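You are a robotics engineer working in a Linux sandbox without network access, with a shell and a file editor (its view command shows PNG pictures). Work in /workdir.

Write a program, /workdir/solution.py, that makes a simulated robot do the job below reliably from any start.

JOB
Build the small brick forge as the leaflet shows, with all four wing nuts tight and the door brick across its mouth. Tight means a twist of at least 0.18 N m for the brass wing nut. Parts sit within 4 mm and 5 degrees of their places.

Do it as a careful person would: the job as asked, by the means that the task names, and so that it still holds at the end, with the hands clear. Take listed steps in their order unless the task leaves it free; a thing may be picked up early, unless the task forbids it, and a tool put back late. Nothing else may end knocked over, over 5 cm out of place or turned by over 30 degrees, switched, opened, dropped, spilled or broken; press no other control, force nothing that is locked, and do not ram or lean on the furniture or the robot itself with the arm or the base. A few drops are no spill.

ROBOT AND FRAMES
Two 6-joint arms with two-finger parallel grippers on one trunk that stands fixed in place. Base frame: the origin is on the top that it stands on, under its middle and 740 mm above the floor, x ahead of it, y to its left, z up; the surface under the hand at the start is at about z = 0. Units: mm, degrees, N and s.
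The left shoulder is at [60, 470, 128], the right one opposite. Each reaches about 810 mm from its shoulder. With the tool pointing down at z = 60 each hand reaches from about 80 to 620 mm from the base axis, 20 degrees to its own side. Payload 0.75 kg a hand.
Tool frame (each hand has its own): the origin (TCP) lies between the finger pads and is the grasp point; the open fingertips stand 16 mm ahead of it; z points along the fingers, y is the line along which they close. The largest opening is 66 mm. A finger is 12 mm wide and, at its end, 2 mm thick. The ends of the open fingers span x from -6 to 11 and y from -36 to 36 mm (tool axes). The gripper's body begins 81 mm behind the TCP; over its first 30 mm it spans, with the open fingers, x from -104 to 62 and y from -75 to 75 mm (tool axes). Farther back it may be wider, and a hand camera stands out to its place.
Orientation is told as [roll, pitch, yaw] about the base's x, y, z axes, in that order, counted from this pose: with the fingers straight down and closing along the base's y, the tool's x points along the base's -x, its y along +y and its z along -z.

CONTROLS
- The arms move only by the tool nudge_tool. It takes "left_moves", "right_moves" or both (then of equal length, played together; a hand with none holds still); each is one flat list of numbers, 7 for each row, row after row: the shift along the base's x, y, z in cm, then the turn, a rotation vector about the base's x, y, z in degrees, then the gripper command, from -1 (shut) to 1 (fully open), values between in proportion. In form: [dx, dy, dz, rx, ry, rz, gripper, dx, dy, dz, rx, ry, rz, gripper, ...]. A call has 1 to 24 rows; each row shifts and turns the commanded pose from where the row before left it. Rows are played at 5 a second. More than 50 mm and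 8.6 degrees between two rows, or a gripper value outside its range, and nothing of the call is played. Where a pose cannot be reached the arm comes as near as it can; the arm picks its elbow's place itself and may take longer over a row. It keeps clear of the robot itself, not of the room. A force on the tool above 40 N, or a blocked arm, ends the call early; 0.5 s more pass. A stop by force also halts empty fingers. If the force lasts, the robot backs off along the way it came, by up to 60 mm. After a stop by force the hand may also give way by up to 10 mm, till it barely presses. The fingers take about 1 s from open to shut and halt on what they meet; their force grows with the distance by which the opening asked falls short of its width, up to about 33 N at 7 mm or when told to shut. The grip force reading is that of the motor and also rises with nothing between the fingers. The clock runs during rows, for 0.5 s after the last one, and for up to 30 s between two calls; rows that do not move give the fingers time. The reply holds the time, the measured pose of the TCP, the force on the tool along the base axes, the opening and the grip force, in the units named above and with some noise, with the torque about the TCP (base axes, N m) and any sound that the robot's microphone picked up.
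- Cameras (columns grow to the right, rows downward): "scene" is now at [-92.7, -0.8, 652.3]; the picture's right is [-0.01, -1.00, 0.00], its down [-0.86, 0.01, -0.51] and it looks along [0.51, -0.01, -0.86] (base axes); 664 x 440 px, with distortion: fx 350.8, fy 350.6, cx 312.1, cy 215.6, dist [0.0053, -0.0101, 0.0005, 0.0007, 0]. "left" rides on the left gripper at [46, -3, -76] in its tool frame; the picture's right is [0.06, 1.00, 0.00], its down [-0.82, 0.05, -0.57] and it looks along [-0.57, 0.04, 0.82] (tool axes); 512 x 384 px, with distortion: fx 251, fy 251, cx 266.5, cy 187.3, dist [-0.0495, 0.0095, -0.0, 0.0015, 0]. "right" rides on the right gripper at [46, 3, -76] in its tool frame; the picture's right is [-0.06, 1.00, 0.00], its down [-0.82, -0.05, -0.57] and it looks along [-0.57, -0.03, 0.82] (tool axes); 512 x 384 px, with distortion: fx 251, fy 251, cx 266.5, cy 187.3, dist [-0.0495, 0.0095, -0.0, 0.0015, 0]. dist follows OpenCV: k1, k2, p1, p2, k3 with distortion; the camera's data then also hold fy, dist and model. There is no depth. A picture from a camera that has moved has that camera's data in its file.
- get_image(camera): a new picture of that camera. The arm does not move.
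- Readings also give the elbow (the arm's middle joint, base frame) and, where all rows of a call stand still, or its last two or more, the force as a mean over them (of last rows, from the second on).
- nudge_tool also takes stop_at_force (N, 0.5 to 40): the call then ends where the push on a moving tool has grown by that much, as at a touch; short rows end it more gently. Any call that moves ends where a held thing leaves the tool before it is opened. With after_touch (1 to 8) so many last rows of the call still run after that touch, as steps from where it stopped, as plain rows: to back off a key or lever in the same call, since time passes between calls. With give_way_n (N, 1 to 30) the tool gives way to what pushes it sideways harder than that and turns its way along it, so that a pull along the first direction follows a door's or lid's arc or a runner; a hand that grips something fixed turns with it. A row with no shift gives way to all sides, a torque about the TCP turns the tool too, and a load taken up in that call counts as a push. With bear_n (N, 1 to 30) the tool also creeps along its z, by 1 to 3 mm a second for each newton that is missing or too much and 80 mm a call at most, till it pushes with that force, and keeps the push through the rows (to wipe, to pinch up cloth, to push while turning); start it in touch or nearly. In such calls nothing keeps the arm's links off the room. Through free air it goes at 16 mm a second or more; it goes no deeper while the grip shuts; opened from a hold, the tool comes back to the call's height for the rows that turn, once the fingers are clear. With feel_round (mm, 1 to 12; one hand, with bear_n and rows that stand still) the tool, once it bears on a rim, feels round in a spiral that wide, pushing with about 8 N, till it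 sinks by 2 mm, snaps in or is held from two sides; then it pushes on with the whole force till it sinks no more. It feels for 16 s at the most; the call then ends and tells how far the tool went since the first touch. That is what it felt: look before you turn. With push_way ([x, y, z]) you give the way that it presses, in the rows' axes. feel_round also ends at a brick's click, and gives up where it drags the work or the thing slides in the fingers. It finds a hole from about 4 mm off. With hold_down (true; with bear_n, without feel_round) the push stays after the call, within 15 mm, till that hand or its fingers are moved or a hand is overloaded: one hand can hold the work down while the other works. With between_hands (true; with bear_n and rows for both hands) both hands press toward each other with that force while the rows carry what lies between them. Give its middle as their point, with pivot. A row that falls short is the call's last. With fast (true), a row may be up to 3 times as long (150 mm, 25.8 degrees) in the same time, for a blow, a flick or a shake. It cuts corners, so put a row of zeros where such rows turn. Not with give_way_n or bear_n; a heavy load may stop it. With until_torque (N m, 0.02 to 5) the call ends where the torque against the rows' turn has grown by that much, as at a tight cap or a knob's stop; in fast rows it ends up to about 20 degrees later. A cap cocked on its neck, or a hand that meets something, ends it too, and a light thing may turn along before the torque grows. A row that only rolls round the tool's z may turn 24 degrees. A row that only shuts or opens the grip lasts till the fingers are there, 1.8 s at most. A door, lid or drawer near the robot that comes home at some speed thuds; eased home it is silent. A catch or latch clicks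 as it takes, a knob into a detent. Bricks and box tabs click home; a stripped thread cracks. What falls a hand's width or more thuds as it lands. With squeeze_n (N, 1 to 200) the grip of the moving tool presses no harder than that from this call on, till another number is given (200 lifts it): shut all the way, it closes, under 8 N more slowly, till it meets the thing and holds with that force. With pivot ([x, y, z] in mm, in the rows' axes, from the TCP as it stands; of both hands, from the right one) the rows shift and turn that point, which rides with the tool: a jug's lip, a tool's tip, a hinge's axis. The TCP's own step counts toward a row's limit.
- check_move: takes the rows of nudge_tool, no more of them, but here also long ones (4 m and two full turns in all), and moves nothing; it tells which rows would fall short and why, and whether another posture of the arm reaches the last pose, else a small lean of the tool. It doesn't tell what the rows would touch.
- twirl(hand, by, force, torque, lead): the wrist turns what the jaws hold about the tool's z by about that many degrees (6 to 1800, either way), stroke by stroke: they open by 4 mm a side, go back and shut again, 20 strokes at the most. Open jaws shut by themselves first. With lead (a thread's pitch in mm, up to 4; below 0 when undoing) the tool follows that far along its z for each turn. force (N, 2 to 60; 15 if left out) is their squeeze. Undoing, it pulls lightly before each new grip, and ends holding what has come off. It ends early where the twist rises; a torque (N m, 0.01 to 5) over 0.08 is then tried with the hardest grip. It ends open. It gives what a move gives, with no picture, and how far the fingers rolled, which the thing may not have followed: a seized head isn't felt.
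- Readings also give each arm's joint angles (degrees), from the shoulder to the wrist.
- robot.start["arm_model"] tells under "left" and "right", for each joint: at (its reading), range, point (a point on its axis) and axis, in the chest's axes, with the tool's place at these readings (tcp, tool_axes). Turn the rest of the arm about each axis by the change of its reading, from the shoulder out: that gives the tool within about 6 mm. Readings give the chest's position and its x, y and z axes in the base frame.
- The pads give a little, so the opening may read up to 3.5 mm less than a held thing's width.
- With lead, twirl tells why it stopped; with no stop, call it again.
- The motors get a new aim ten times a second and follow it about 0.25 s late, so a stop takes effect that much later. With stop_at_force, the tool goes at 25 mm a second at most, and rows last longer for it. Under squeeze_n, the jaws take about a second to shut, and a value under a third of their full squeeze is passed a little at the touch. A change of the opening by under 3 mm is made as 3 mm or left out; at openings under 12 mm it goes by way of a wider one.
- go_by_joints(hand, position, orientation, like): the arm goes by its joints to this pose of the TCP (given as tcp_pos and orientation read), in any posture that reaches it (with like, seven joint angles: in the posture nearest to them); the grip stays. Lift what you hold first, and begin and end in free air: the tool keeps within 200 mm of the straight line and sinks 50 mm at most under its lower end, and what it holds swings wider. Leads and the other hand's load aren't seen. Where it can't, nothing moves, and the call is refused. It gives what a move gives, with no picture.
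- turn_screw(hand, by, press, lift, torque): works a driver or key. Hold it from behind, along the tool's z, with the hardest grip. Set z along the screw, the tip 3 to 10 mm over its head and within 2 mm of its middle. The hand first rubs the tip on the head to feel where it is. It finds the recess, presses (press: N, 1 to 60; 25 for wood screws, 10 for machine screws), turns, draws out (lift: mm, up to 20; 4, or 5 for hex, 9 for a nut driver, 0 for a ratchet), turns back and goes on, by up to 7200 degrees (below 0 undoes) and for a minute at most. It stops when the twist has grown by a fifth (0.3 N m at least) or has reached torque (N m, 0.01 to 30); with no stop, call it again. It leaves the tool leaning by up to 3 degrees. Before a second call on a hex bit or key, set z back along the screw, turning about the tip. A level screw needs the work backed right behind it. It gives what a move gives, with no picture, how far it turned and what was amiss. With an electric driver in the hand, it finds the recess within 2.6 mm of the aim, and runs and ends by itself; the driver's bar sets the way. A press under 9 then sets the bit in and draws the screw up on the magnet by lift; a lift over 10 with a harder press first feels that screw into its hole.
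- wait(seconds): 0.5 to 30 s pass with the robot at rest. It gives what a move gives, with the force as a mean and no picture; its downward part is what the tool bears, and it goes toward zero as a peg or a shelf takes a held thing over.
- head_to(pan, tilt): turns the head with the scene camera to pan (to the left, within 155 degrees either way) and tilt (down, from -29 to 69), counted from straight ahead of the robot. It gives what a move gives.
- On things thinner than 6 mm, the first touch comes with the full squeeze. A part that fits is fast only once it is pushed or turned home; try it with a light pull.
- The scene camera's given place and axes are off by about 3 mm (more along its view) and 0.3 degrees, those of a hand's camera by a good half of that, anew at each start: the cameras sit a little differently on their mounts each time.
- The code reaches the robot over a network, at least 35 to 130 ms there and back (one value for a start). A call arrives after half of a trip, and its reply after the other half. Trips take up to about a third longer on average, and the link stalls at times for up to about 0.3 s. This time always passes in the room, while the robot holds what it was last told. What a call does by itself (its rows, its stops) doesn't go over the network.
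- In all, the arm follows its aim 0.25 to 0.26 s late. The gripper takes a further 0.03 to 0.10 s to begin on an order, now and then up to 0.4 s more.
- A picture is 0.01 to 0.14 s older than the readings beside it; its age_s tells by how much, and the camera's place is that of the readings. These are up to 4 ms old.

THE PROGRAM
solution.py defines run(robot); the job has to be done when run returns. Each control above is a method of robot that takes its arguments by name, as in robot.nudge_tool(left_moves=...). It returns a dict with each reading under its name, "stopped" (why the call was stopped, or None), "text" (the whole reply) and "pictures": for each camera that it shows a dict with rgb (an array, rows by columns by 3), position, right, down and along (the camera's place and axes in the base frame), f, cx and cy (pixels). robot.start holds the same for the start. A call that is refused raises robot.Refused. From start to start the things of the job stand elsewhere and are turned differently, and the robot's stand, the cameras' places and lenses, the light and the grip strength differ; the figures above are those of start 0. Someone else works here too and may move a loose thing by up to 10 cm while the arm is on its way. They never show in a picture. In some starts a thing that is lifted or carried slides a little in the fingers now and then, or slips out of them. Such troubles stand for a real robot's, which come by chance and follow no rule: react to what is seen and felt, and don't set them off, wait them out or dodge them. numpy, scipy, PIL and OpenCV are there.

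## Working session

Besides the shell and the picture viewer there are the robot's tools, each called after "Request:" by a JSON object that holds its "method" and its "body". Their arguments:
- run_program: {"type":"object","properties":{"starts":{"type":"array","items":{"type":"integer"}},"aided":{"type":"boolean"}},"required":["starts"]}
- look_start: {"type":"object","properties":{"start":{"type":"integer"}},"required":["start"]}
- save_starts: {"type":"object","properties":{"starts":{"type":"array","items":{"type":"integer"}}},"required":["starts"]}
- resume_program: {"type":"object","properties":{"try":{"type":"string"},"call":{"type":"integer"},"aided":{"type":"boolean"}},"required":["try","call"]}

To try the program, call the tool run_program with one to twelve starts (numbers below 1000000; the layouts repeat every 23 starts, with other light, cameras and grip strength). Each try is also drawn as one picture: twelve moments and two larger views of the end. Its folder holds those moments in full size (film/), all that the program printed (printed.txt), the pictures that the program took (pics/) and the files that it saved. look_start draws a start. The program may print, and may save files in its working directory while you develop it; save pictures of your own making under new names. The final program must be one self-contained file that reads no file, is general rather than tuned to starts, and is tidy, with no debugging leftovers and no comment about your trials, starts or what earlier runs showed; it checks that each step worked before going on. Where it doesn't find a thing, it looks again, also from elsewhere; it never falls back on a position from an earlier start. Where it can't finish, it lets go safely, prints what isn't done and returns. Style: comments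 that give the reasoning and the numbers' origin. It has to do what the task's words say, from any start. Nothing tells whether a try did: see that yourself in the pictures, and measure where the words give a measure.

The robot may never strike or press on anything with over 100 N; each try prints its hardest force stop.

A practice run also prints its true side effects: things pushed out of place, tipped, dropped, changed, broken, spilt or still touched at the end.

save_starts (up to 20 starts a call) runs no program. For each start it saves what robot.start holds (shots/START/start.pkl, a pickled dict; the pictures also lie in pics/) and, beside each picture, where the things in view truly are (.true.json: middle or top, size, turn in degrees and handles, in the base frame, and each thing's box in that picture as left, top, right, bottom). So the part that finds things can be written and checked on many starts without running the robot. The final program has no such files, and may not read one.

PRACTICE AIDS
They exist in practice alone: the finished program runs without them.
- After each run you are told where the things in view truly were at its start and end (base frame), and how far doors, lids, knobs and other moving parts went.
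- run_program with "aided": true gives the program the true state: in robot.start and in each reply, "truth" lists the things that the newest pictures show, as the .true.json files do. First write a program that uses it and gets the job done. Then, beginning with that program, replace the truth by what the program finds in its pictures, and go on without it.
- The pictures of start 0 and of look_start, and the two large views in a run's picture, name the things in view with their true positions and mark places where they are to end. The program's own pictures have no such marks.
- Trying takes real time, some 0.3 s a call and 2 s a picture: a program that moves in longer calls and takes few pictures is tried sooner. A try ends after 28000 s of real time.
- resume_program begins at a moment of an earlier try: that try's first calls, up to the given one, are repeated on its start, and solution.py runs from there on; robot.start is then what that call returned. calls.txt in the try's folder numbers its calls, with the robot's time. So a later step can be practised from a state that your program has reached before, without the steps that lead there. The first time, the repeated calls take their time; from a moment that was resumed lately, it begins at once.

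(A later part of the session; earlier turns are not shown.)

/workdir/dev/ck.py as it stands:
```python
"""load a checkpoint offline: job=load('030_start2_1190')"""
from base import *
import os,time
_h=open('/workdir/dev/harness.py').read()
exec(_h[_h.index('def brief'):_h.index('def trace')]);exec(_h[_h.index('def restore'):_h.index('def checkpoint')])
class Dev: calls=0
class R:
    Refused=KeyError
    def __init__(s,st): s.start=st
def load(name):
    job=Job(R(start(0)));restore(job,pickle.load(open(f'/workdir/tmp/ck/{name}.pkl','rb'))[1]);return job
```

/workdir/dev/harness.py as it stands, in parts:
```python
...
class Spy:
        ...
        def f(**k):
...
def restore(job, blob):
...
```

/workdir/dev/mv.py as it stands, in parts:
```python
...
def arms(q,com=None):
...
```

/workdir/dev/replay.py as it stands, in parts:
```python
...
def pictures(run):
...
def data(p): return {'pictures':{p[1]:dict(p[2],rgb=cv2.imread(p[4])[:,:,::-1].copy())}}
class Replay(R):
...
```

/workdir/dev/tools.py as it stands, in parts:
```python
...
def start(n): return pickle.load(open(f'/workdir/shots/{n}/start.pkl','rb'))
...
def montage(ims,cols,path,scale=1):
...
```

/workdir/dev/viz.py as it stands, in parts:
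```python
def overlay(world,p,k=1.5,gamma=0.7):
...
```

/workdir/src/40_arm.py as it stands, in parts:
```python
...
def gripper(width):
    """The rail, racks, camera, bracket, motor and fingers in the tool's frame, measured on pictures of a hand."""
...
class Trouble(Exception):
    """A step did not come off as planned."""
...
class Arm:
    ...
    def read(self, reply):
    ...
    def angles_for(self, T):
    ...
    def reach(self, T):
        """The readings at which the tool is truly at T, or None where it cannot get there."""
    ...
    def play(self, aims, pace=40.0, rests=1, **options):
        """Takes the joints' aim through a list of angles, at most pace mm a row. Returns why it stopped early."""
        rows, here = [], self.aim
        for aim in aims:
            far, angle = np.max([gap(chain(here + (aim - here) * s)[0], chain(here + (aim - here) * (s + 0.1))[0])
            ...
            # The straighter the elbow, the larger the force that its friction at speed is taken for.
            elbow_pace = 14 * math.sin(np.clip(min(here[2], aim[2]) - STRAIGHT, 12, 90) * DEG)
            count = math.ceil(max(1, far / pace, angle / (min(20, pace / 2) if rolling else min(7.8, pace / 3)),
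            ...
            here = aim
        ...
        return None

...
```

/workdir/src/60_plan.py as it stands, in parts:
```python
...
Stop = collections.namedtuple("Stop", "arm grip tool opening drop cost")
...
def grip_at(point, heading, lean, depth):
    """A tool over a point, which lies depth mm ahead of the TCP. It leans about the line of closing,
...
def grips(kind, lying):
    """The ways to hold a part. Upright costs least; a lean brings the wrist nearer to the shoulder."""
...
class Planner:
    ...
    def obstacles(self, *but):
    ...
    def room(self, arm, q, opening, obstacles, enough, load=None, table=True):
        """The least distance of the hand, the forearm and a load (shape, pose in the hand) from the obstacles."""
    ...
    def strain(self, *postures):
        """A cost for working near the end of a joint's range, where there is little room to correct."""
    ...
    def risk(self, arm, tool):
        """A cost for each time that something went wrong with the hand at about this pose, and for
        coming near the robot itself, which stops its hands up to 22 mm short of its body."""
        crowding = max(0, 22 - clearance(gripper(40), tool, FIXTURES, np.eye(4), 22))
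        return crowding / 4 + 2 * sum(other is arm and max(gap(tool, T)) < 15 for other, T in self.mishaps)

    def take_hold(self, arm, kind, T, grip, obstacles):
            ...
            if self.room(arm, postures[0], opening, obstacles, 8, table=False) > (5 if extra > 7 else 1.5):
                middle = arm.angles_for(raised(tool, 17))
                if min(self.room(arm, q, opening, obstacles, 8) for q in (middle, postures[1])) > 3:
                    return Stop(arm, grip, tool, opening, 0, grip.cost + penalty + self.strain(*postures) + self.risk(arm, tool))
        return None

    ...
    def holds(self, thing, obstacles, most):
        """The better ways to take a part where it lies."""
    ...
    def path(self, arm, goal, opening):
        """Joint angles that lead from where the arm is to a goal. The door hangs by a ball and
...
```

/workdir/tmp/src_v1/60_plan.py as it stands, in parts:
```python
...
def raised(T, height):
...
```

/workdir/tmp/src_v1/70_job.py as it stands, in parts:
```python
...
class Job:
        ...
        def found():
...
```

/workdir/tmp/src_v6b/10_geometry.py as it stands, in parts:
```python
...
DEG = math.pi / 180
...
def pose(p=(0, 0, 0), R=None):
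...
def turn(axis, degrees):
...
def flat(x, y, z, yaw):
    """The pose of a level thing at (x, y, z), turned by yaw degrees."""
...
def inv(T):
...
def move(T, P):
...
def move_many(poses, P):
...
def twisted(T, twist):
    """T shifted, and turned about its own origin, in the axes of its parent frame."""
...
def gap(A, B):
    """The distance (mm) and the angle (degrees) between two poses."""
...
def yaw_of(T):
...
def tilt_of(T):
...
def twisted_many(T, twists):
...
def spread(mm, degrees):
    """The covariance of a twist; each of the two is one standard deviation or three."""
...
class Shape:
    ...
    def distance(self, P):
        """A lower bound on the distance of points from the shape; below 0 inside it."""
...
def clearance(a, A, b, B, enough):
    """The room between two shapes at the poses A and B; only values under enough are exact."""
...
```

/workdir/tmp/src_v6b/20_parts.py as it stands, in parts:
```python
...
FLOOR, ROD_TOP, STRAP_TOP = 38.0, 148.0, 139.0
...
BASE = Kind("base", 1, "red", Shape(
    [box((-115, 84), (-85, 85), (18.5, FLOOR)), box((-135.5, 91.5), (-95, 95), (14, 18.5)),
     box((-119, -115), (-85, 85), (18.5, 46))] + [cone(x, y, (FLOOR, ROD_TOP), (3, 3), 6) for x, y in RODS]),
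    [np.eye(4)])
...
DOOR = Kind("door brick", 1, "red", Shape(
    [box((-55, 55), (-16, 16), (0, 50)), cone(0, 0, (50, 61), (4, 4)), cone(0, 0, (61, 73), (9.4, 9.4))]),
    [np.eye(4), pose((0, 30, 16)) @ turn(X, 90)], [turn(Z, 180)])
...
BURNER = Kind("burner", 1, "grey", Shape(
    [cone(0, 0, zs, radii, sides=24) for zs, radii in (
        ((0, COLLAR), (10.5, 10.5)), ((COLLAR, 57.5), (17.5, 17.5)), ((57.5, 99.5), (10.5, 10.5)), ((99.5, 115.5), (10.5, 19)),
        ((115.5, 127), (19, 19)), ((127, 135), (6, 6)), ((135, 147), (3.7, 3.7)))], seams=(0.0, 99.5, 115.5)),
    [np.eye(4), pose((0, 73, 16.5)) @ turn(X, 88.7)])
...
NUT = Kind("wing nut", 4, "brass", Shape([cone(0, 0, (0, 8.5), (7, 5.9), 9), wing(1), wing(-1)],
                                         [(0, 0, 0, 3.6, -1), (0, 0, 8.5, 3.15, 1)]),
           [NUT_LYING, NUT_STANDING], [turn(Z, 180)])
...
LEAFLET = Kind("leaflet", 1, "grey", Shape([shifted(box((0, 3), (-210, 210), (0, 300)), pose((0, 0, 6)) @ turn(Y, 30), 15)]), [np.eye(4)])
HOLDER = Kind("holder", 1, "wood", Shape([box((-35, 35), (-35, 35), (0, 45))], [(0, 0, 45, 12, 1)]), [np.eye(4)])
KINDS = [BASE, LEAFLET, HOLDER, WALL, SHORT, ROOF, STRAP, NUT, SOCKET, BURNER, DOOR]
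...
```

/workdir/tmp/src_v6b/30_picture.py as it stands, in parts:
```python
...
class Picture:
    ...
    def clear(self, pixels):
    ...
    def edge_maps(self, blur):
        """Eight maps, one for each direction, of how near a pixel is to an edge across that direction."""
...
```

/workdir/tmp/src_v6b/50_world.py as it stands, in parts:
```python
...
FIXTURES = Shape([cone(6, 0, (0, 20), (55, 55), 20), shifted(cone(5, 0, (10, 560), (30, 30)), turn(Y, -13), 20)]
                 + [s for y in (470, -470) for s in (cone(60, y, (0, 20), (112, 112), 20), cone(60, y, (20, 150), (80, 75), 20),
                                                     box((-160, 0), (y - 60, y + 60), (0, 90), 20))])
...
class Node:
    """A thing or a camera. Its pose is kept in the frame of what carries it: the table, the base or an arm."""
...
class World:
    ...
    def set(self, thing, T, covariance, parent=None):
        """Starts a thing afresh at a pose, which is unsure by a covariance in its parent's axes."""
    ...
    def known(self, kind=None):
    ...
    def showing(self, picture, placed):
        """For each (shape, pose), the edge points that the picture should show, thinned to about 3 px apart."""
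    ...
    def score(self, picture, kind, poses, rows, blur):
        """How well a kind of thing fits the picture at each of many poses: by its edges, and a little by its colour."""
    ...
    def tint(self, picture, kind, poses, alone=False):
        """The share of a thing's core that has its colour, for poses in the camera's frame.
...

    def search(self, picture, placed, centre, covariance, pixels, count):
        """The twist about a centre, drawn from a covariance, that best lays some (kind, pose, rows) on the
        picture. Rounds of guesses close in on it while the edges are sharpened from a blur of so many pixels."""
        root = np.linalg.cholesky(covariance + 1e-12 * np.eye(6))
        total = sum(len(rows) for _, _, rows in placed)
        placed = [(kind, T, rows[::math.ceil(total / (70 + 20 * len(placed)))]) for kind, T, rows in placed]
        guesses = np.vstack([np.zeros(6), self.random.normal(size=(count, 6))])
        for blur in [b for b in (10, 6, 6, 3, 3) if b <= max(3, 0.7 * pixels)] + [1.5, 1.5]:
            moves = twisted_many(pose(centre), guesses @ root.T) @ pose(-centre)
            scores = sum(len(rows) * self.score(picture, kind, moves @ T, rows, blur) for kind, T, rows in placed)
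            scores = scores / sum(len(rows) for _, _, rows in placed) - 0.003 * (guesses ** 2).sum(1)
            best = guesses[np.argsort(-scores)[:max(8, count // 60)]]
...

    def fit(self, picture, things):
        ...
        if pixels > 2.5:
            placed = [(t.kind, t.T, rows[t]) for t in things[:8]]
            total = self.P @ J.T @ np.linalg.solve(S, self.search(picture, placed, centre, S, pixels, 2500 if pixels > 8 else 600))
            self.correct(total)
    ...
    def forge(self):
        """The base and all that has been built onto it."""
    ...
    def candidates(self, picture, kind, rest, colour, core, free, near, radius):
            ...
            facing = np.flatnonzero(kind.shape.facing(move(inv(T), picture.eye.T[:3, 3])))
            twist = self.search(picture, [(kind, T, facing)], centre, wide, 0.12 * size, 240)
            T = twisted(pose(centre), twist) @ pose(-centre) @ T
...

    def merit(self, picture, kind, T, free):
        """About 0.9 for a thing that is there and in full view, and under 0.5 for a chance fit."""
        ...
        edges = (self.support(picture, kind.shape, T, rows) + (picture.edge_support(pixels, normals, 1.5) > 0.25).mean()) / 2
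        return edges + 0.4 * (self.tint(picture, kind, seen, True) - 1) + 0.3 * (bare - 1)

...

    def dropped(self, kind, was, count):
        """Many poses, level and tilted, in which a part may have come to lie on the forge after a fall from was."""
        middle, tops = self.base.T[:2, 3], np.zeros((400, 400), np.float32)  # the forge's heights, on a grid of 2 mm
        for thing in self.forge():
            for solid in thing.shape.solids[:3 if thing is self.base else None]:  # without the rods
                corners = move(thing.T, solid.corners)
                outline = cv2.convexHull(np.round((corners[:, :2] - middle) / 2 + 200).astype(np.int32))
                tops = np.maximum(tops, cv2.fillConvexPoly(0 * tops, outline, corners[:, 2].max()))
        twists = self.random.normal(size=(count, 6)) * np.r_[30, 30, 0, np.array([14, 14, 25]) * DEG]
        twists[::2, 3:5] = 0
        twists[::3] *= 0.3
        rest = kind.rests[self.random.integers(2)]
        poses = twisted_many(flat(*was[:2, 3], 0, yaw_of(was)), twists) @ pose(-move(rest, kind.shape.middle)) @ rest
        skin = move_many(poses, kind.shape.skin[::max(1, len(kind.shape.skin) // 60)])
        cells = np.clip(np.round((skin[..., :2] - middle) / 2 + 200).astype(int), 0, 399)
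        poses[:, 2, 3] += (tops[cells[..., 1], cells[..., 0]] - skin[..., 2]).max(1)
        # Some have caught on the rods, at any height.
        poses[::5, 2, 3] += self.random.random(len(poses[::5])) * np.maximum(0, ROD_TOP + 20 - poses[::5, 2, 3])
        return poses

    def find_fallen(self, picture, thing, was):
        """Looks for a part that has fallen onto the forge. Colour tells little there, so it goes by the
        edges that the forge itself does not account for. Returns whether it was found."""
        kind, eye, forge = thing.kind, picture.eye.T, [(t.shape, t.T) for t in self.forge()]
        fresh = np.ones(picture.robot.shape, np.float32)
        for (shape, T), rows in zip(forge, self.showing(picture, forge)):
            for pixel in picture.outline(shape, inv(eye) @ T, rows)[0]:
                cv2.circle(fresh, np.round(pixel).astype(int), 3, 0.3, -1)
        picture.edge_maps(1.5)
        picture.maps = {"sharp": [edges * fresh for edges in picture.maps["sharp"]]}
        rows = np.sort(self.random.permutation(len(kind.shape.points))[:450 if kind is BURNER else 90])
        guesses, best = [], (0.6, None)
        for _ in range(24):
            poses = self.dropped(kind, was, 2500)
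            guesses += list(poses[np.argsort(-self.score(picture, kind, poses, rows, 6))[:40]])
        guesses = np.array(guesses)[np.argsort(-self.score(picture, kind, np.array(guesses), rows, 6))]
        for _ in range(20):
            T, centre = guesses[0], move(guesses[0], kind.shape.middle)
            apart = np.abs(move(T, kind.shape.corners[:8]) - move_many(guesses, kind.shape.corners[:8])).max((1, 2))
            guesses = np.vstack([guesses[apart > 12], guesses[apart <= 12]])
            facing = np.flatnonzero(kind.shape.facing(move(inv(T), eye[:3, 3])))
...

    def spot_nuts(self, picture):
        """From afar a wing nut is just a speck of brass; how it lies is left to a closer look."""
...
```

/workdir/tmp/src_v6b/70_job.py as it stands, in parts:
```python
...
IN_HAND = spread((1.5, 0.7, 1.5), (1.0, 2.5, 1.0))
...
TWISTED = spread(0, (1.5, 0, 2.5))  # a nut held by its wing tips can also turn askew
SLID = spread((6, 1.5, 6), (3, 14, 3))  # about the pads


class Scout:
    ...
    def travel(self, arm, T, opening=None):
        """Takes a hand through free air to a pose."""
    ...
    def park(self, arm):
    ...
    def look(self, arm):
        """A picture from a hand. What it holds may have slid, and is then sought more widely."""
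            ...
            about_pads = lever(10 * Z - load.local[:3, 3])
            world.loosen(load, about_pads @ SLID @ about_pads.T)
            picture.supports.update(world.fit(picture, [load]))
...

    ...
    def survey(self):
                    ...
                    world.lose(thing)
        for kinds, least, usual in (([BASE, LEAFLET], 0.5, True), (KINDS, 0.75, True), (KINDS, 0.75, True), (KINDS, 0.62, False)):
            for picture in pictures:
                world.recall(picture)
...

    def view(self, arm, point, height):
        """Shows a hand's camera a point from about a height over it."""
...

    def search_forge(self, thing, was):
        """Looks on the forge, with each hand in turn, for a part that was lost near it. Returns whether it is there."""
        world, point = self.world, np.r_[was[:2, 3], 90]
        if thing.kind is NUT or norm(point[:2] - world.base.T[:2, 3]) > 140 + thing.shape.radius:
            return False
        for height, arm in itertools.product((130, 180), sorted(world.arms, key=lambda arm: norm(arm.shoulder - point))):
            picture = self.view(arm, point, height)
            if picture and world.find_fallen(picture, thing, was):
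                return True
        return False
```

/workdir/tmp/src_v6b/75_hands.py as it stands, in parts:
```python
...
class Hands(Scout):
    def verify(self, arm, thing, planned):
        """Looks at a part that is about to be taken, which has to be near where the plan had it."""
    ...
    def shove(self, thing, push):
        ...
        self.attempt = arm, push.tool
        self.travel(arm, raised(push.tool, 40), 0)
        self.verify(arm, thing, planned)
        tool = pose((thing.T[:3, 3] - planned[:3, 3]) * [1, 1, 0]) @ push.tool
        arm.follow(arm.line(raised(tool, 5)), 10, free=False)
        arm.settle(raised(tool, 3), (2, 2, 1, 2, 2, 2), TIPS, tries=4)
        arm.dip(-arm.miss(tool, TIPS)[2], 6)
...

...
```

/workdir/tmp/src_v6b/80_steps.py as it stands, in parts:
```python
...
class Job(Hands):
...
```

```bash
cd /workdir; python3 - <<'E'
import sys
sys.path.insert(0,'dev'); from ed import sub
sub('70_job.py','''        for kinds, least, usual in (([BASE, LEAFLET], 0.5, True), (KINDS, 0.75, True), (KINDS, 0.75, True), (KINDS, 0.62, False)):
''','''        # The holder's wood differs little from the table's, so it needs less merit.
        for kinds, least, usual in (([BASE, LEAFLET], 0.5, True), (KINDS, 0.75, True), (KINDS, 0.75, True),
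                                    (KINDS, 0.62, False), ([HOLDER], 0.38, True)):
''')
sub('40_arm.py','elbow_pace = 14 *','elbow_pace = 11 *')
sub('60_plan.py','''which stops its hands up to 22 mm short of its body."""
        crowding = max(0, 22 - clearance(gripper(40), tool, FIXTURES, np.eye(4), 22))
        return crowding / 4 +''','''which stops its hands up to 28 mm short of its body."""
        crowding = max(0, 28 - clearance(gripper(40), tool, FIXTURES, np.eye(4), 28))
        return crowding / 3 +''')
sub('75_hands.py','''        self.travel(arm, raised(push.tool, 40), 0)
        self.verify(arm, thing, planned)
''','''        self.travel(arm, raised(push.tool, 40), 0)
        self.look(arm)  # the shut fingers may hide a small part, so only one that is seen to have gone counts
        if thing.local is None or gap(planned, thing.T)[0] > 14:
            raise Trouble(f"the {thing.kind.name} is not where it was")
''')
E
cat > dev/t_inhand.py <<'E'
"""door in the fingers: replay the looks after the pick"""
from replay import *
import re
def told_tool(w,arm,p): return Picture(data(p)['pictures'][p[1]]).told
cases=[('035_start157',978,[982,986,988,998]),('035_start142',None,[970]),('035_start143',None,[987]),('032_start115',None,[970,974]),('032_start127',None,[1013,1017,1019]),('032_start129',None,[1173,1177,1179]),('030_start45',None,[1057,1061]),('035_start151',None,[1002,1004]),('035_start146',None,[1017,1019]),('035_start153',None,[1007,1009]),('035_start144',None,[981,983]),('035_start149',None,[1026,1028]),('035_start160',None,[1028,1030])]
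if os.environ.get('PATCH'): exec(open(os.environ['PATCH']).read())
ims=[]
for run,_,calls in cases[int(sys.argv[1])::int(sys.argv[2])]:
    notes=open(f'/workdir/runs/{run}/notes.txt').read()
    ck=re.search(r'CHECKPOINT step 16 call (\d+)',notes)[1];job=load(f'{run}_{ck}');w=job.world;r=Replay(start(0));w.robot=r
    P={p[0]:p for p in pictures(run)};side=P[calls[0]][1];arm=w.arms[side=='right'];door=w.known(DOOR)[0]
    first=pictures(run);j=json.load(open(f'/workdir/runs/{run}/pics/000_{side}.json'))
    moves=[];f=open(f'/workdir/runs/{run}/moves.pkl','rb')
    while True:
        try: moves.append(pickle.load(f))
        except EOFError: break
    def at(c): return [m for m in moves if m['call']<c and m['side']==side][-1]['q']
    lift=max(c for c in P if c<calls[0] and P[c][1]==side)
    g=[l for l in notes.split('\n') if ' grasp door' in l and int(l[1:].split()[0])<lift][-1]
    v=[float(x) for x in re.findall(r'-?\d+\.?\d*',g.split('grasp')[1])]
    T=flat(*v[:4]);gr=min(grips(DOOR,False),key=lambda k:max(norm((T@k.tool)[:3,3]-v[4:7]),abs((yaw_of(T@k.tool)-v[7]+180)%360-180),abs(tilt_of(T@k.tool)-v[8])))
    other=w.arms[side=='left'];s=1 if other.side=='left' else -1;other.q=other.reach(grip_at((230,s*540,270),180+25*s,0,0))
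    arm.q=at(lift);arm.width=19;arm.load,arm.grip=door,gr;w.set(door,arm.T@inv(gr.tool),IN_HAND,arm);out=[]
    for c in [lift]+calls:
        arm.q=at(c);r.queue=[P[c]];t0=time.time();p=job.look(arm)
        tr=[t for t in P[c][3] if 'door' in t['name']];b=[t for q in first for t in q[3] or [] if 'base' in t['name'] and q[0]<=c][-1]
        L=inv(w.base.T)@door.T
        out.append(f"{c}: s{p.supports.get(door,0):.2f} yaw {(yaw_of(L))%180-90:.0f}/{(tr[0]['yaw']-b['yaw']+90)%180-90 if tr else 0:.0f} tilt {tilt_of(door.T):.0f}/{tr[0].get('tilt') if tr else 0} {time.time()-t0:.0f}s" if c!=lift else f"s{p.supports.get(door,0):.2f}")
        if c==calls[0]: cv2.imwrite(f'/workdir/tmp/ih_{run}.png',overlay(w,p)[:,:,::-1])
    print(run,' | '.join(out),flush=True)
E
cd dev; (python3 t_inhand.py 0 2 > ../tmp/o0 2>&1 & python3 t_inhand.py 1 2 > ../tmp/o1 2>&1; wait); cat ../tmp/o0 ../tmp/o1
```

```text
035_start157 s0.87 | 982: s0.26 yaw 1/-15 tilt 1/7 1s | 986: s0.57 yaw 5/-15 tilt 5/8 0s | 988: s0.55 yaw -0/-22 tilt 5/5 0s | 998: s0.57 yaw -1/-21 tilt 18/15 1s
035_start143 s0.95 | 987: s0.91 yaw -1/-1 tilt 13/14 0s
Traceback (most recent call last):
  File "/workdir/dev/t_inhand.py", line 19, in <module>
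    g=[l for l in notes.split('\n') if ' grasp door' in l and int(l[1:].split()[0])<lift][-1]
      ~~~~~~~~~~~~~~~~~~~~~~~~~~~~~~~~~~~~~~~~~~~~~~~~~~~~~~~~~~~~~~~~~~~~~~~~~~~~~~~~~~~^^^^
IndexError: list index out of range
035_start142 s0.94 | 970: s0.85 yaw -4/-4 tilt 10/9 1s
Traceback (most recent call last):
  File "/workdir/dev/t_inhand.py", line 19, in <module>
    g=[l for l in notes.split('\n') if ' grasp door' in l and int(l[1:].split()[0])<lift][-1]
      ~~~~~~~~~~~~~~~~~~~~~~~~~~~~~~~~~~~~~~~~~~~~~~~~~~~~~~~~~~~~~~~~~~~~~~~~~~~~~~~~~~~^^^^
IndexError: list index out of range
```

```bash
cd /workdir/dev; sed -i "s/if ' grasp door' in l/if re.search(r' (grasp|pick) door',l)/; s/g.split('grasp')\[1\]/g.split(' door')[1]/" t_inhand.py; (python3 t_inhand.py 0 2 > ../tmp/o0 2>&1 & python3 t_inhand.py 1 2 > ../tmp/o1 2>&1; wait); cat ../tmp/o0 ../tmp/o1
```

```text
035_start157 s0.87 | 982: s0.26 yaw 1/-15 tilt 1/7 1s | 986: s0.57 yaw 5/-15 tilt 5/8 1s | 988: s0.55 yaw -0/-22 tilt 5/5 0s | 998: s0.57 yaw -1/-21 tilt 18/15 1s
035_start143 s0.95 | 987: s0.91 yaw -1/-1 tilt 13/14 0s
032_start127 s0.68 | 1013: s0.78 yaw -1/0 tilt 8/8 1s | 1017: s0.73 yaw -1/0 tilt 8/8 0s | 1019: s0.56 yaw 0/0 tilt 7/7 1s
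030_start45 s0.87 | 1057: s0.93 yaw 4/3 tilt 21/21 1s | 1061: s0.95 yaw 6/6 tilt 13/13 1s
035_start146 s0.86 | 1017: s0.58 yaw 0/1 tilt 1/1 0s | 1019: s0.89 yaw 0/1 tilt 1/1 1s
035_start144 s0.98 | 981: s0.87 yaw -0/0 tilt 1/1 0s | 983: s0.89 yaw -0/0 tilt 0/1 0s
035_start160 s0.93 | 1028: s0.84 yaw -0/0 tilt 1/1 0s | 1030: s0.96 yaw 0/0 tilt 1/1 0s
035_start142 s0.94 | 970: s0.85 yaw -4/-4 tilt 10/9 1s
032_start115 s0.84 | 970: s0.61 yaw 5/4 tilt 14/14 1s | 974: s0.62 yaw 5/4 tilt 14/14 0s
032_start129 s0.89 | 1173: s0.94 yaw -5/-5 tilt 18/18 2s | 1177: s0.87 yaw -5/-5 tilt 14/14 1s | 1179: s0.90 yaw -3/-3 tilt 15/15 1s
035_start151 s0.91 | 1002: s0.93 yaw -0/0 tilt 5/5 1s | 1004: s0.67 yaw 0/0 tilt 0/1 1s
035_start153 s0.84 | 1007: s0.80 yaw 0/0 tilt 1/1 0s | 1009: s0.84 yaw 0/0 tilt 0/0 0s
035_start149 s0.84 | 1026: s0.79 yaw 0/0 tilt 0/1 0s | 1028: s0.91 yaw -0/0 tilt 0/1 0s
```

```bash
cd /workdir; python3 - <<'E'
import sys
sys.path.insert(0,'dev'); from ed import sub
sub('70_job.py','''SLID = spread((6, 1.5, 6), (3, 14, 3))  # about the pads
''','''SLID = spread((6, 1.5, 6), (3, 14, 3))  # about the pads
SWUNG = spread((2.5, 0.7, 2.5), (7, 12, 10))  # the door's knob is a ball, which can turn any way
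''')
sub('70_job.py','about_pads @ SLID @ about_pads.T','about_pads @ (SWUNG if load.kind is DOOR else SLID) @ about_pads.T')
E
cd dev; (python3 t_inhand.py 0 2 > ../tmp/o0 2>&1 & python3 t_inhand.py 1 2 > ../tmp/o1 2>&1; wait); cat ../tmp/o0 ../tmp/o1
```

```text
035_start157 s0.87 | 982: s0.67 yaw -15/-15 tilt 7/7 2s | 986: s0.67 yaw -16/-15 tilt 8/8 0s | 988: s0.65 yaw -22/-22 tilt 4/5 0s | 998: s0.83 yaw -21/-21 tilt 15/15 1s
035_start143 s0.95 | 987: s0.92 yaw -1/-1 tilt 13/14 1s
032_start127 s0.68 | 1013: s0.77 yaw -1/0 tilt 8/8 1s | 1017: s0.76 yaw -1/0 tilt 8/8 0s | 1019: s0.56 yaw 0/0 tilt 7/7 1s
030_start45 s0.87 | 1057: s0.58 yaw 4/3 tilt 19/21 1s | 1061: s0.97 yaw 6/6 tilt 13/13 1s
035_start146 s0.86 | 1017: s0.58 yaw 0/1 tilt 1/1 0s | 1019: s0.87 yaw -1/1 tilt 1/1 0s
035_start144 s0.98 | 981: s0.87 yaw -0/0 tilt 1/1 0s | 983: s0.89 yaw -0/0 tilt 0/1 0s
035_start160 s0.93 | 1028: s0.84 yaw -0/0 tilt 1/1 0s | 1030: s0.96 yaw 0/0 tilt 1/1 0s
035_start142 s0.94 | 970: s0.79 yaw -4/-4 tilt 10/9 1s
032_start115 s0.84 | 970: s0.62 yaw 5/4 tilt 14/14 1s | 974: s0.61 yaw 5/4 tilt 14/14 0s
032_start129 s0.89 | 1173: s0.93 yaw -5/-5 tilt 18/18 1s | 1177: s0.88 yaw -5/-5 tilt 14/14 1s | 1179: s0.86 yaw -3/-3 tilt 15/15 2s
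035_start151 s0.91 | 1002: s0.92 yaw -0/0 tilt 5/5 1s | 1004: s0.67 yaw 0/0 tilt 0/1 1s
035_start153 s0.84 | 1007: s0.80 yaw 0/0 tilt 1/1 0s | 1009: s0.84 yaw 0/0 tilt 0/0 0s
035_start149 s0.84 | 1026: s0.79 yaw 0/0 tilt 0/1 0s | 1028: s0.91 yaw -0/0 tilt 0/1 0s
```

```bash
cd /workdir; python3 - <<'E'
import cv2,numpy as np
fs=[('139','0984'),('141','0966'),('141','0984'),('143','0327'),('144','0282'),('157','1010'),('157','1015'),('157','1030'),('157','1046')]
ims=[]
for r,c in fs:
    im=cv2.resize(cv2.imread(f'runs/035_start{r}/ov/{c}f.jpg'),(640,480),interpolation=cv2.INTER_AREA);cv2.putText(im,r+' '+c,(4,16),0,0.6,(0,255,255));ims.append(im)
cv2.imwrite('tmp/a.png',np.vstack([np.hstack(ims[i:i+3]) for i in range(0,9,3)]))
E
grep -h FALLEN runs/035_start1{39,41,43,44}/notes.txt | cut -c1-170 | head -8; cat dev/viz.py | head -40
```

```text
[984 1712s]       FALLEN True door brick@[225.5 -97.8  43.9]/-91 20.91000377755644 [([238.0, -92.0, 78.0], 90.0, 22)] cpu 3.3
[966 1697s]       FALLEN True burner brick@[384.3  -5.3 152.2]/93 72.91854230514859 [([349.0, 10.0, 148.0], 93.0, 34)] cpu 3.5
[984 1749s]           FALLEN True burner brick@[378.7  13.4 161.7]/92 98.59656347101536 [([349.0, 10.0, 148.0], 93.0, 34)] cpu 3.0
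[1001 1786s]           FALLEN True burner brick@[359.2  54.3 169. ]/92 84.00393388731759 [([349.0, 10.0, 148.0], 93.0, 34)] cpu 3.6
[1017 1819s]           FALLEN False burner brick  [([349.0, 10.0, 148.0], 93.0, 34)] cpu 3.5
[1020 1832s]           FALLEN True burner brick@[439.5  23.6 170.8]/106 92.56111979828319 [([349.0, 10.0, 148.0], 93.0, 34)] cpu 3.5
[1034 1858s]           FALLEN False burner brick  [([349.0, 10.0, 148.0], 93.0, 34)] cpu 2.8
[1037 1870s]           FALLEN True burner brick@[394.4  31.1 179.7]/92 95.0005056153138 [([349.0, 10.0, 148.0], 93.0, 34)] cpu 3.2
def overlay(world,p,k=1.5,gamma=0.7):
    im=cv2.resize((255*(p.rgb/255.)**gamma).astype(np.uint8),None,fx=k,fy=k,interpolation=cv2.INTER_CUBIC)
    cs,_=cv2.findContours(cv2.resize(p.robot,None,fx=k,fy=k,interpolation=cv2.INTER_NEAREST),cv2.RETR_LIST,cv2.CHAIN_APPROX_SIMPLE);cv2.drawContours(im,cs,-1,(0,160,255),1)
    th=world.known()
    for t,rows in zip(th,world.showing(p,[(t.shape,t.T) for t in th]) if th else []):
        if not len(rows): continue
        uv,n,_=p.outline(t.shape,inv(p.eye.T)@t.T,rows);o,st=p.find_edges(uv,n,1.5)
        for u,g in zip(uv,(np.abs(o)<1.1)&(st>.2)): cv2.circle(im,tuple(np.round(((u+.5)*k-.5)*16).astype(int)),14,(0,255,0) if g else (255,0,0),-1,cv2.LINE_AA,4)
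    return im
NAMES={'forge base':BASE,'wall brick':WALL,'roof brick':ROOF,'short brick':SHORT,'clamp strap':STRAP,'door brick':DOOR,'burner brick':SOCKET,'gas burner':BURNER,'brass wing nut':NUT}
def true_pose(t):
    k=NAMES[t['name']];c=t['centre'];y=t['yaw']
    if k is BASE: return flat(c[0],c[1],0,y+90)@pose((22,0,0))
    if k is NUT: return flat(c[0],c[1],0,y)@pose((0,1.3,0))@NUT_LYING
    return flat(c[0],c[1],0,y+90*(k is WALL))@k.rests[0]
```

View /workdir/tmp/a.png

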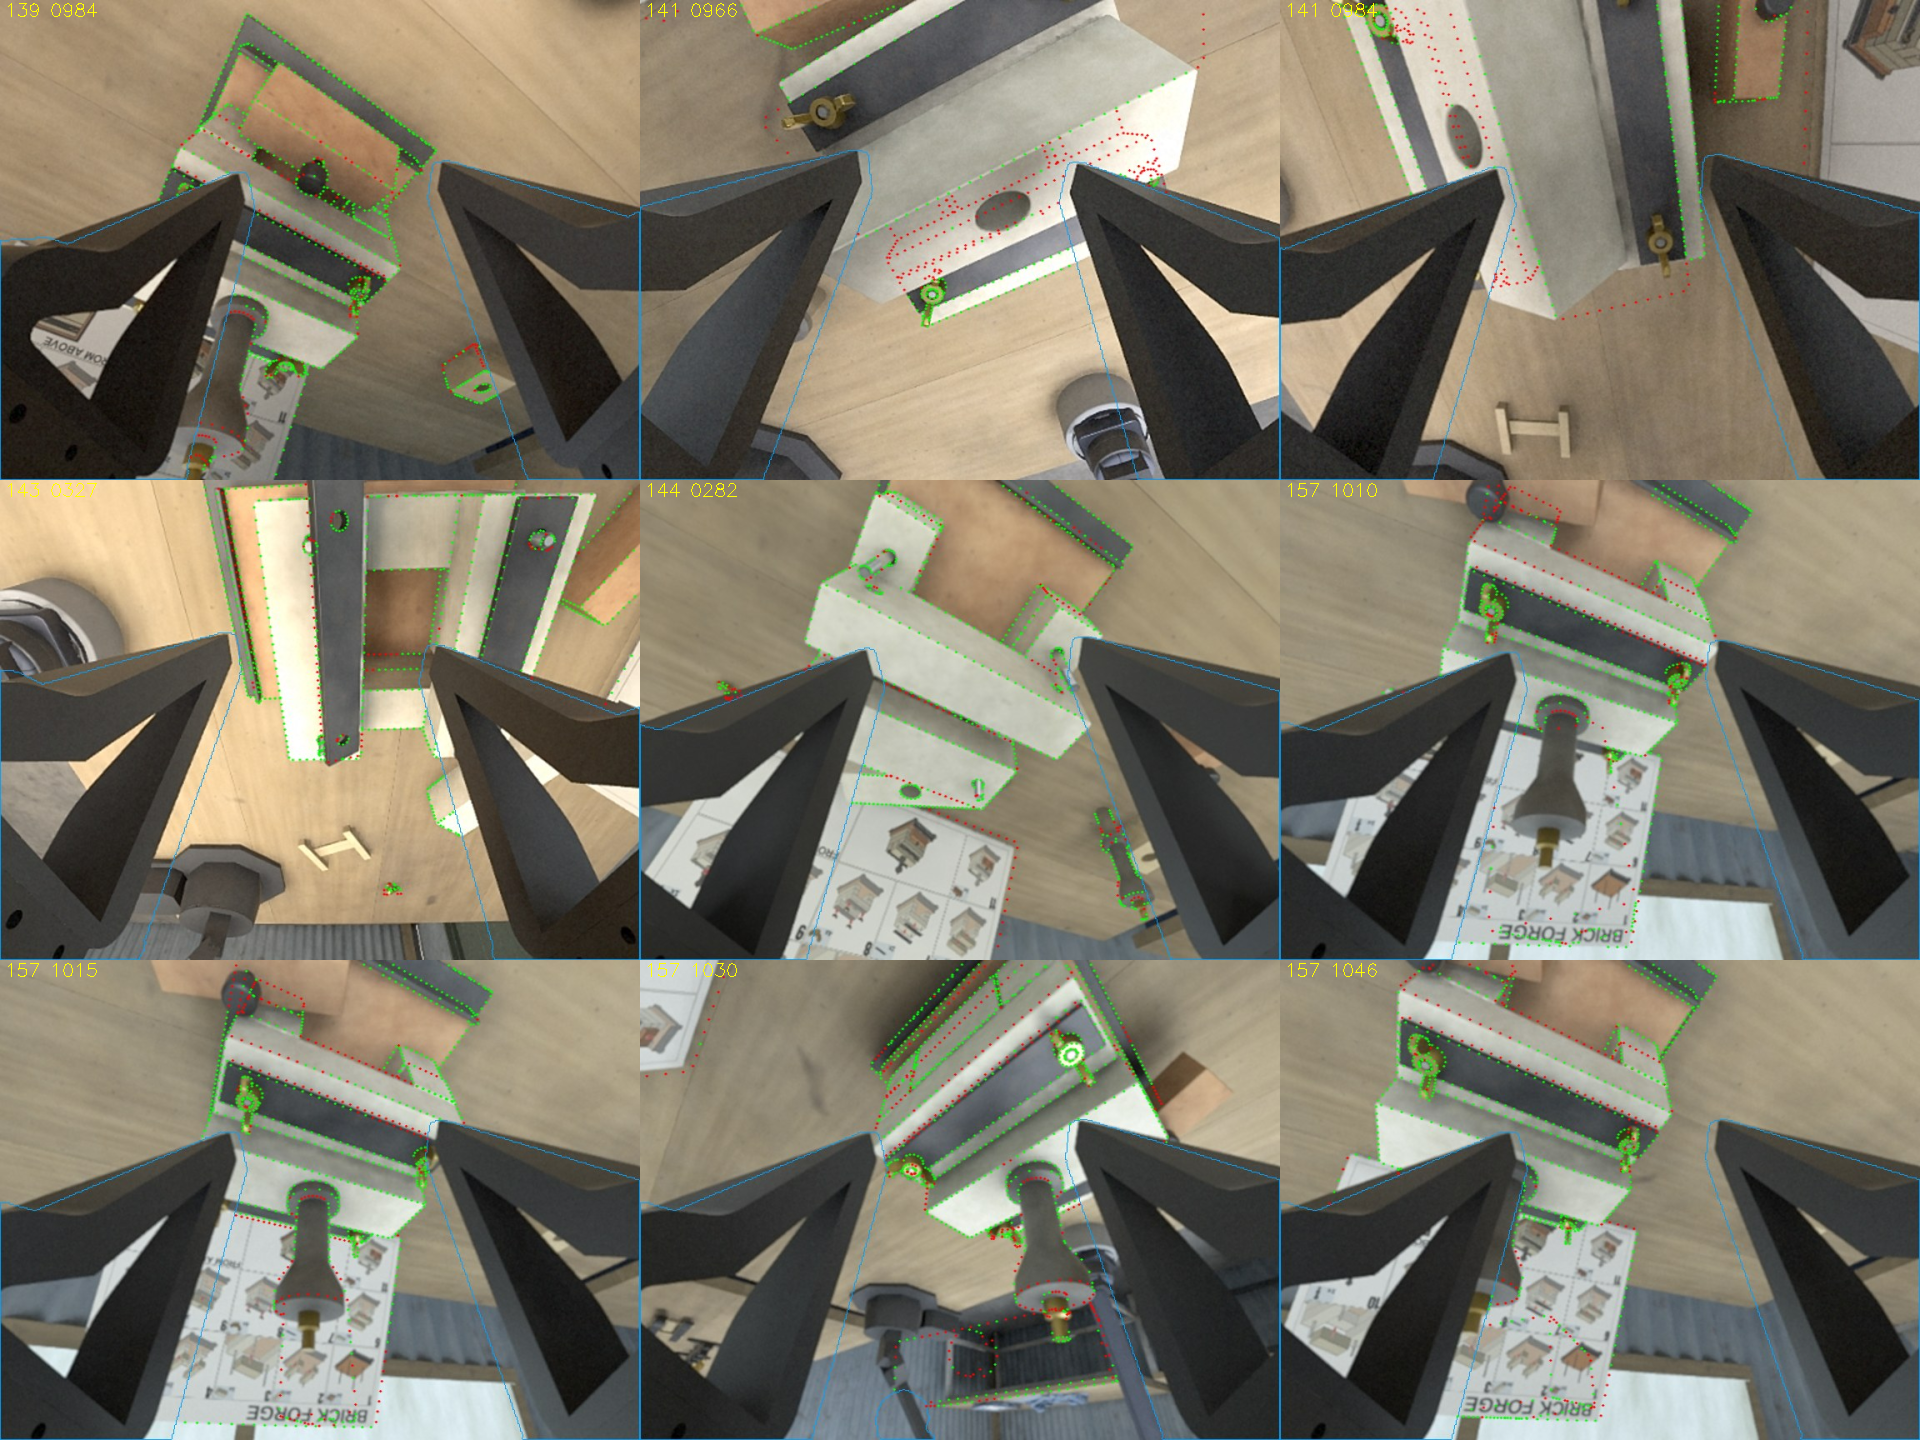

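```bash
cd /workdir/dev; cat > t_lean.py <<'E'
from replay import *
d=pickle.load(open('/workdir/tmp/ff/035_start139_984.pkl','rb'))
job=Job(R(start(0)));restore(job,d[0]);w=job.world;P=job.plan;door=w.nodes[d[3]]
T=flat(225.5,-97.8,43.9,-91)
for s in (1,-1):
    Tt=T@turn(X,s*20.9);print(s,move(inv(w.base.T)@Tt,[0,0,67]))
    if move(inv(w.base.T)@Tt,[0,0,67])[0]>-100: break
w.set(door,Tt,spread(1,1),w.base);ob=P.obstacles(door)
print('holds',[(s.arm.side,round(s.cost,1),round(180-tilt_of(s.tool))) for s in P.holds(door,ob,30)])
res=[]
for g in grips(DOOR,False):
    for a in w.arms:
        tool=Tt@g.tool;q=[a.reach(raised(tool,h)) for h in (0,17,35)]
        if any(x is None for x in q): continue
        res.append((min(P.room(a,x,g.spread+7,ob,8) for x in q),[round(P.room(a,x,g.spread+7,ob,8),1) for x in q],a.side,round(180-tilt_of(tool)),round(g.cost,1)))
print(sorted(res,key=lambda r:-r[0])[:8])
print([round(clearance(DOOR.shape,raised(Tt,h),*o,8),1) for h in (0,10,20,30) for o in ob if clearance(DOOR.shape,raised(Tt,h),*o,8)<3])
E
python3 t_lean.py
```

```text
1 [-134.23   -1.79  106.72]
-1 [-86.43  -2.31 106.69]
holds []
[(np.float64(2.163439199976903), [np.float64(2.2), np.float64(2.2), np.float64(4.4)], 'right', 29, 2.0), (np.float64(1.6811327000533325), [np.float64(1.7), np.float64(1.7), np.float64(4.3)], 'left', 41, 3.0), (np.float64(1.6811327000533254), [np.float64(1.7), np.float64(1.7), np.float64(4.3)], 'left', 41, 2.5), (np.float64(1.6811327000533218), [np.float64(1.7), np.float64(1.7), np.float64(4.3)], 'right', 41, 2.5), (np.float64(1.6811327000533218), [np.float64(1.7), np.float64(1.7), np.float64(4.3)], 'right', 41, 3.0), (np.float64(1.5832518518778187), [np.float64(1.6), np.float64(1.6), np.float64(5.6)], 'right', 51, 3.4), (np.float64(1.5832518518777867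), [np.float64(1.6), np.float64(1.6), np.float64(5.6)], 'left', 51, 3.4), (np.float64(0.1345840934380096), [np.float64(0.1), np.float64(1.6), np.float64(3.2)], 'right', 14, 1.4)]
[np.float64(-0.4), np.float64(1.9), np.float64(1.6), np.float64(-0.0), np.float64(1.9), np.float64(1.6), np.float64(-0.0), np.float64(2.8), np.float64(2.6), np.float64(-0.1), np.float64(1.6)]
```

```bash
cd /workdir; python3 - <<'E'
import sys
sys.path.insert(0,'dev'); from ed import sub
sub('60_plan.py','''                middle = arm.angles_for(raised(tool, 17))
                if min(self.room(arm, q, opening, obstacles, 8) for q in (middle, postures[1])) > 3:
                    return Stop(arm, grip, tool, opening, 0, grip.cost + penalty + self.strain(*postures) + self.risk(arm, tool))
''','''                on_the_way = min(self.room(arm, q, opening, obstacles, 8) for q in (arm.angles_for(raised(tool, 17)), postures[1]))
                if on_the_way > (3 if extra > 7 else 1.2):
                    cost = grip.cost + penalty + 6 * (on_the_way <= 3)
                    return Stop(arm, grip, tool, opening, 0, cost + self.strain(*postures) + self.risk(arm, tool))
''')
# search over several pictures
sub('50_world.py','''    def search(self, picture, placed, centre, covariance, pixels, count):
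        """The twist about a centre, drawn from a covariance, that best lays some (kind, pose, rows) on the
        picture. Rounds of guesses close in on it while the edges are sharpened from a blur of so many pixels."""
        root = np.linalg.cholesky(covariance + 1e-12 * np.eye(6))
        total = sum(len(rows) for _, _, rows in placed)
        placed = [(kind, T, rows[::math.ceil(total / (70 + 20 * len(placed)))]) for kind, T, rows in placed]
''','''    def search(self, placed, centre, covariance, pixels, count):
        """The twist about a centre, drawn from a covariance, that gives the best fit for some (picture, kind, pose, rows).
        Rounds of guesses close in on it while the edges are sharpened from a blur of so many pixels."""
        root = np.linalg.cholesky(covariance + 1e-12 * np.eye(6))
        total = sum(len(rows) for *_, rows in placed)
        placed = [(*what, rows[::math.ceil(total / (70 + 20 * len(placed)))]) for *what, rows in placed]
''')
sub('50_world.py','''blur) for kind, T, rows in placed)
            scores = scores / sum(len(rows) for _, _, rows in placed)''','''blur) for picture, kind, T, rows in placed)
            scores = scores / sum(len(rows) for *_, rows in placed)''')
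sub('50_world.py','''            placed = [(t.kind, t.T, rows[t]) for t in things[:8]]
            total = self.P @ J.T @ np.linalg.solve(S, self.search(picture, placed,''','''            placed = [(picture, t.kind, t.T, rows[t]) for t in things[:8]]
            total = self.P @ J.T @ np.linalg.solve(S, self.search(placed,''')
sub('50_world.py','self.search(picture, [(kind, T, facing)], centre, wide,','self.search([(picture, kind, T, facing)], centre, wide,')
s=open('src/50_world.py').read()
old=s[s.index('    def dropped(self'):s.index('    def spot_nuts')]
sub('50_world.py',old,'''    def dropped(self, kind, was, count):
        """Many poses, level and tilted, in which a part may have come to lie on or against the forge after a fall from was."""
        middle, tops = self.base.T[:2, 3], np.zeros((400, 400), np.float32)  # the forge's heights, on a grid of 2 mm
        for thing in self.forge():
            # Rods, nuts and the burner are too slender to carry anything.
            for solid in thing.shape.solids[:{BASE: 3, NUT: 0, BURNER: 0}.get(thing.kind)]:
                corners = move(thing.T, solid.corners)
                outline = cv2.convexHull(np.round((corners[:, :2] - middle) / 2 + 200).astype(np.int32))
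                tops = np.maximum(tops, cv2.fillConvexPoly(0 * tops, outline, corners[:, 2].max()))
        twists = self.random.normal(size=(count, 6)) * np.r_[30, 30, 0, np.array([22, 9, 25]) * DEG]
        twists[::2, 3:5] = 0
        twists[::3, [0, 1, 5]] *= 0.25
        twists[1::3, :2] *= 2.5
        rest = kind.rests[self.random.integers(2)]
        poses = flat(*was[:2, 3], 0, yaw_of(was)) @ twisted_many(np.eye(4), twists) @ pose(-move(rest, kind.shape.middle)) @ rest
        skin = move_many(poses, kind.shape.skin[::max(1, len(kind.shape.skin) // 60)])
        cells = np.clip(np.round((skin[..., :2] - middle) / 2 + 200).astype(int), 0, 399)
        poses[:, 2, 3] += (tops[cells[..., 1], cells[..., 0]] - skin[..., 2]).max(1)
        # Some have caught on the rods, at any height.
        poses[::5, 2, 3] += self.random.random(len(poses[::5])) * np.maximum(0, ROD_TOP + 20 - poses[::5, 2, 3])
        return poses

    def freeze(self, picture):
        """Readies a picture for find_fallen: it keeps its camera's present pose, and the edges of known things count less."""
        picture.eye, known = Node(local=picture.eye.T), [(t.shape, t.T) for t in self.known()]
        fresh = np.ones(picture.robot.shape, np.float32)
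        for (shape, T), rows in zip(known, self.showing(picture, known)):
            for pixel in picture.outline(shape, inv(picture.eye.T) @ T, rows)[0]:
                cv2.circle(fresh, np.round(pixel).astype(int), 2, 0.3, -1)
        picture.edge_maps(1.5)
        picture.maps = {"sharp": [edges * fresh for edges in picture.maps["sharp"]]}
        return picture

    def find_fallen(self, pictures, thing, was):
        """Looks for a part that has fallen onto the forge. Among so many edges one picture gives
        chance fits, so it has to show in several. Returns whether it was found."""
        def ranked(poses):
            return poses[np.argsort(-sum(self.score(picture, kind, poses, rows, 6) for picture in pictures))]
        kind, best = thing.kind, (0.6, None)
        rows = np.sort(self.random.permutation(len(kind.shape.points))[:450 if kind is BURNER else 90])
        guesses = ranked(np.vstack([ranked(self.dropped(kind, was, 2500))[:40] for _ in range(32)]))
        for _ in range(24):
            T = guesses[0]
            apart = np.abs(move(T, kind.shape.corners[:8]) - move_many(guesses, kind.shape.corners[:8])).max((1, 2))
            guesses = np.vstack([guesses[apart > 12], guesses[apart <= 12]])
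            for mm, pixels in ((5, 10), (2, 4)):
                centre = move(T, kind.shape.middle)
                placed = [(picture, kind, T, shown) for picture in pictures
                          for shown in self.showing(picture, [(kind.shape, T)]) if len(shown) > 20]
                if len(placed) > 1:
                    T = twisted(pose(centre), self.search(placed, centre, spread(mm, 1.3 * mm), pixels, 600)) @ pose(-centre) @ T
            if len(placed) > 1 and all(t.shape.distance(move(inv(t.T) @ T, kind.core)).min() > -3.5 for t in self.known()):
                merits = [self.merit(picture, kind, T, 1 - picture.robot, False) for picture, *_ in placed]
                best = max(best, (np.mean(sorted(merits)[-2:]), T), key=lambda pair: pair[0])
        if best[1] is not None:
            self.set(thing, best[1], spread(2, 2), self.base)
        return best[1] is not None

''')
sub('50_world.py','def merit(self, picture, kind, T, free):','def merit(self, picture, kind, T, free, alone=True):')
sub('50_world.py','self.tint(picture, kind, seen, True) - 1','self.tint(picture, kind, seen, alone) - 1')
s=open('src/70_job.py').read()
old=s[s.index('    def search_forge'):]
sub('70_job.py',old,'''    def search_forge(self, thing, was):
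        """Looks on the forge, from more and more sides, for a part that was lost near it. Returns whether it is there."""
        world, middle = self.world, self.world.base.T[:2, 3]
        if thing.kind is NUT or norm(was[:2, 3] - middle) > 140 + thing.shape.radius:
            return False
        for arm in world.arms:
            self.park(arm)
        pictures = [world.freeze(world.look("scene"))]
        for spot, arm in itertools.product((was[:2, 3], middle - 90 * world.base.T[:2, 0]), world.arms):
            picture = self.view(arm, np.r_[spot, 90], 180)
            if picture:
                pictures.append(world.freeze(picture))
                if len(pictures) > 2 and world.find_fallen(pictures, thing, was):
                    return True
        return False
''')
E
cat > dev/t_ff.py <<'E'
from replay import *
# (run, hand picture calls, scene picture near call, was override)
cases={'139':('035_start139',[984],985),'141a':('035_start141',[966,1020],967),'141b':('035_start141',[984,1037],967),'141c':('035_start141',[1001,1073],967),'143':('035_start143',[327],328),'144':('035_start144',[282],283),
 '157a':('035_start157',[1010,1030],1004),'157b':('035_start157',[1046,1095],1021),'157c':('035_start157',[1015,1061],1025)}
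for key in sys.argv[1:]:
    run,calls,sc=cases[key];job=Job(Replay(start(0)));w=job.world;pics=[];was=None;allp=pictures(run)
    first=sorted(glob.glob(f'/workdir/tmp/ff/{run}_*.pkl'),key=lambda f:int(f[:-4].split('_')[-1]))[0];was=pickle.load(open(first,'rb'))[4]
    for c in calls:
        d=pickle.load(open(f'/workdir/tmp/ff/{run}_{c}.pkl','rb'));restore(job,d[0]);th=w.nodes[d[3]]
        cam=list(d[1])[0];p=Picture(d[1][cam]);p.eye=w.eyes[cam];p.robot,p.colours=d[5],d[6];pics.append(w.freeze(p));tr=d[2]
    s=min((p for p in allp if p[1]=='scene'),key=lambda p:abs(p[0]-sc))
    f=open(f'/workdir/runs/{run}/moves.pkl','rb')
    while True:
        try: m=pickle.load(f)
        except EOFError: break
        if m['call']<s[0]: w.arms[m['side']=='right'].q=m['q']
    w.robot.queue=[s];pics.append(w.freeze(w.look('scene')))
    log=[];mer=w.merit;w.merit=lambda *a:(log.append(round(float(mer(*a)),2)),log[-1])[1]
    t0=time.time();r=w.find_fallen(pics,th,was);m=sorted(log)[-8:];log.clear()
    print(key,r,r and (move(th.T,th.shape.middle).round(),round(yaw_of(th.T)),round(tilt_of(th.T)),[w.merit(p,th.kind,th.T,1-p.robot,False) for p in pics]),m,[(t['centre'],t['yaw'],t.get('tilt')) for p in allp if abs(p[0]-calls[0])<8 for t in p[3] or [] if t['name'].endswith(th.kind.name) and norm(np.array(t['centre'][:2])-w.base.T[:2,3])<200][-2:],round(time.time()-t0),flush=True)
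    montage([cv2.resize(overlay(w,p),(640,480),interpolation=cv2.INTER_AREA) for p in pics],3,f'/workdir/tmp/ff_{key}.png')
E
cd dev; (python3 t_ff.py 139 141a 141b 141c 143 > ../tmp/o0 2>&1 & python3 t_ff.py 144 157a 157b 157c > ../tmp/o1 2>&1; wait); cat ../tmp/o0 ../tmp/o1
```

```text
139 True (array([239., -98.,  77.]), -91, 23, [0.89, 0.89]) [0.89, 0.89, 0.89, 0.9, 0.9, 0.91, 0.91, 0.91] [([238.0, -92.0, 78.0], 90.0, 22), ([238.0, -92.0, 78.0], 90.0, 22)] 11
141a True (array([348.,  10., 149.]), 93, 34, [0.95, 0.98, 0.81]) [0.98, 0.98, 0.99, 0.99, 0.99, 0.99, 0.99, 0.99] [([349.0, 10.0, 148.0], 93.0, 34), ([349.0, 10.0, 148.0], 93.0, 34)] 17
141b True (array([348.,  10., 149.]), 93, 33, [0.89, 0.81, 0.83]) [0.86, 0.87, 0.87, 0.87, 0.87, 0.88, 0.88, 0.89] [([349.0, 10.0, 148.0], 93.0, 34), ([349.0, 10.0, 148.0], 93.0, 34)] 16
141c True (array([348.,  10., 149.]), 93, 147, [0.9, 0.86, 0.82]) [0.88, 0.89, 0.9, 0.9, 0.9, 0.9, 0.9, 0.91] [([349.0, 10.0, 148.0], 93.0, 34), ([349.0, 10.0, 148.0], 93.0, 34)] 16
143 True (array([268.,  39., 143.]), 90, 34, [0.85, 0.83]) [0.81, 0.82, 0.82, 0.83, 0.83, 0.83, 0.85, 0.86] [([354.0, 28.0, 137.0], 91.0, 0), ([264.0, 35.0, 143.0], 91.0, 35)] 11
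144 True (array([270., -46., 126.]), -87, 90, [0.91, 0.85]) [0.85, 0.85, 0.86, 0.86, 0.87, 0.88, 0.91, 0.91] [([269.0, -47.0, 127.0], -88.0, 90), ([344.0, -48.0, 118.0], -88.0, 0)] 11
157a False False [0.13, 0.22, 0.53, 0.57, 0.58, 0.64, 0.65, 0.71] [([245.0, -185.0, 78.0], -75.0, 15), ([245.0, -185.0, 78.0], -75.0, 15)] 16
157b False False [0.35, 0.38, 0.38, 0.41, 0.42, 0.44, 0.47, 0.64] [([245.0, -185.0, 78.0], -75.0, 15), ([245.0, -185.0, 78.0], -75.0, 15)] 15
157c False False [0.3, 0.32, 0.32, 0.32, 0.37, 0.37, 0.43, 0.51] [([245.0, -185.0, 78.0], -75.0, 15), ([245.0, -185.0, 78.0], -75.0, 15)] 17
```

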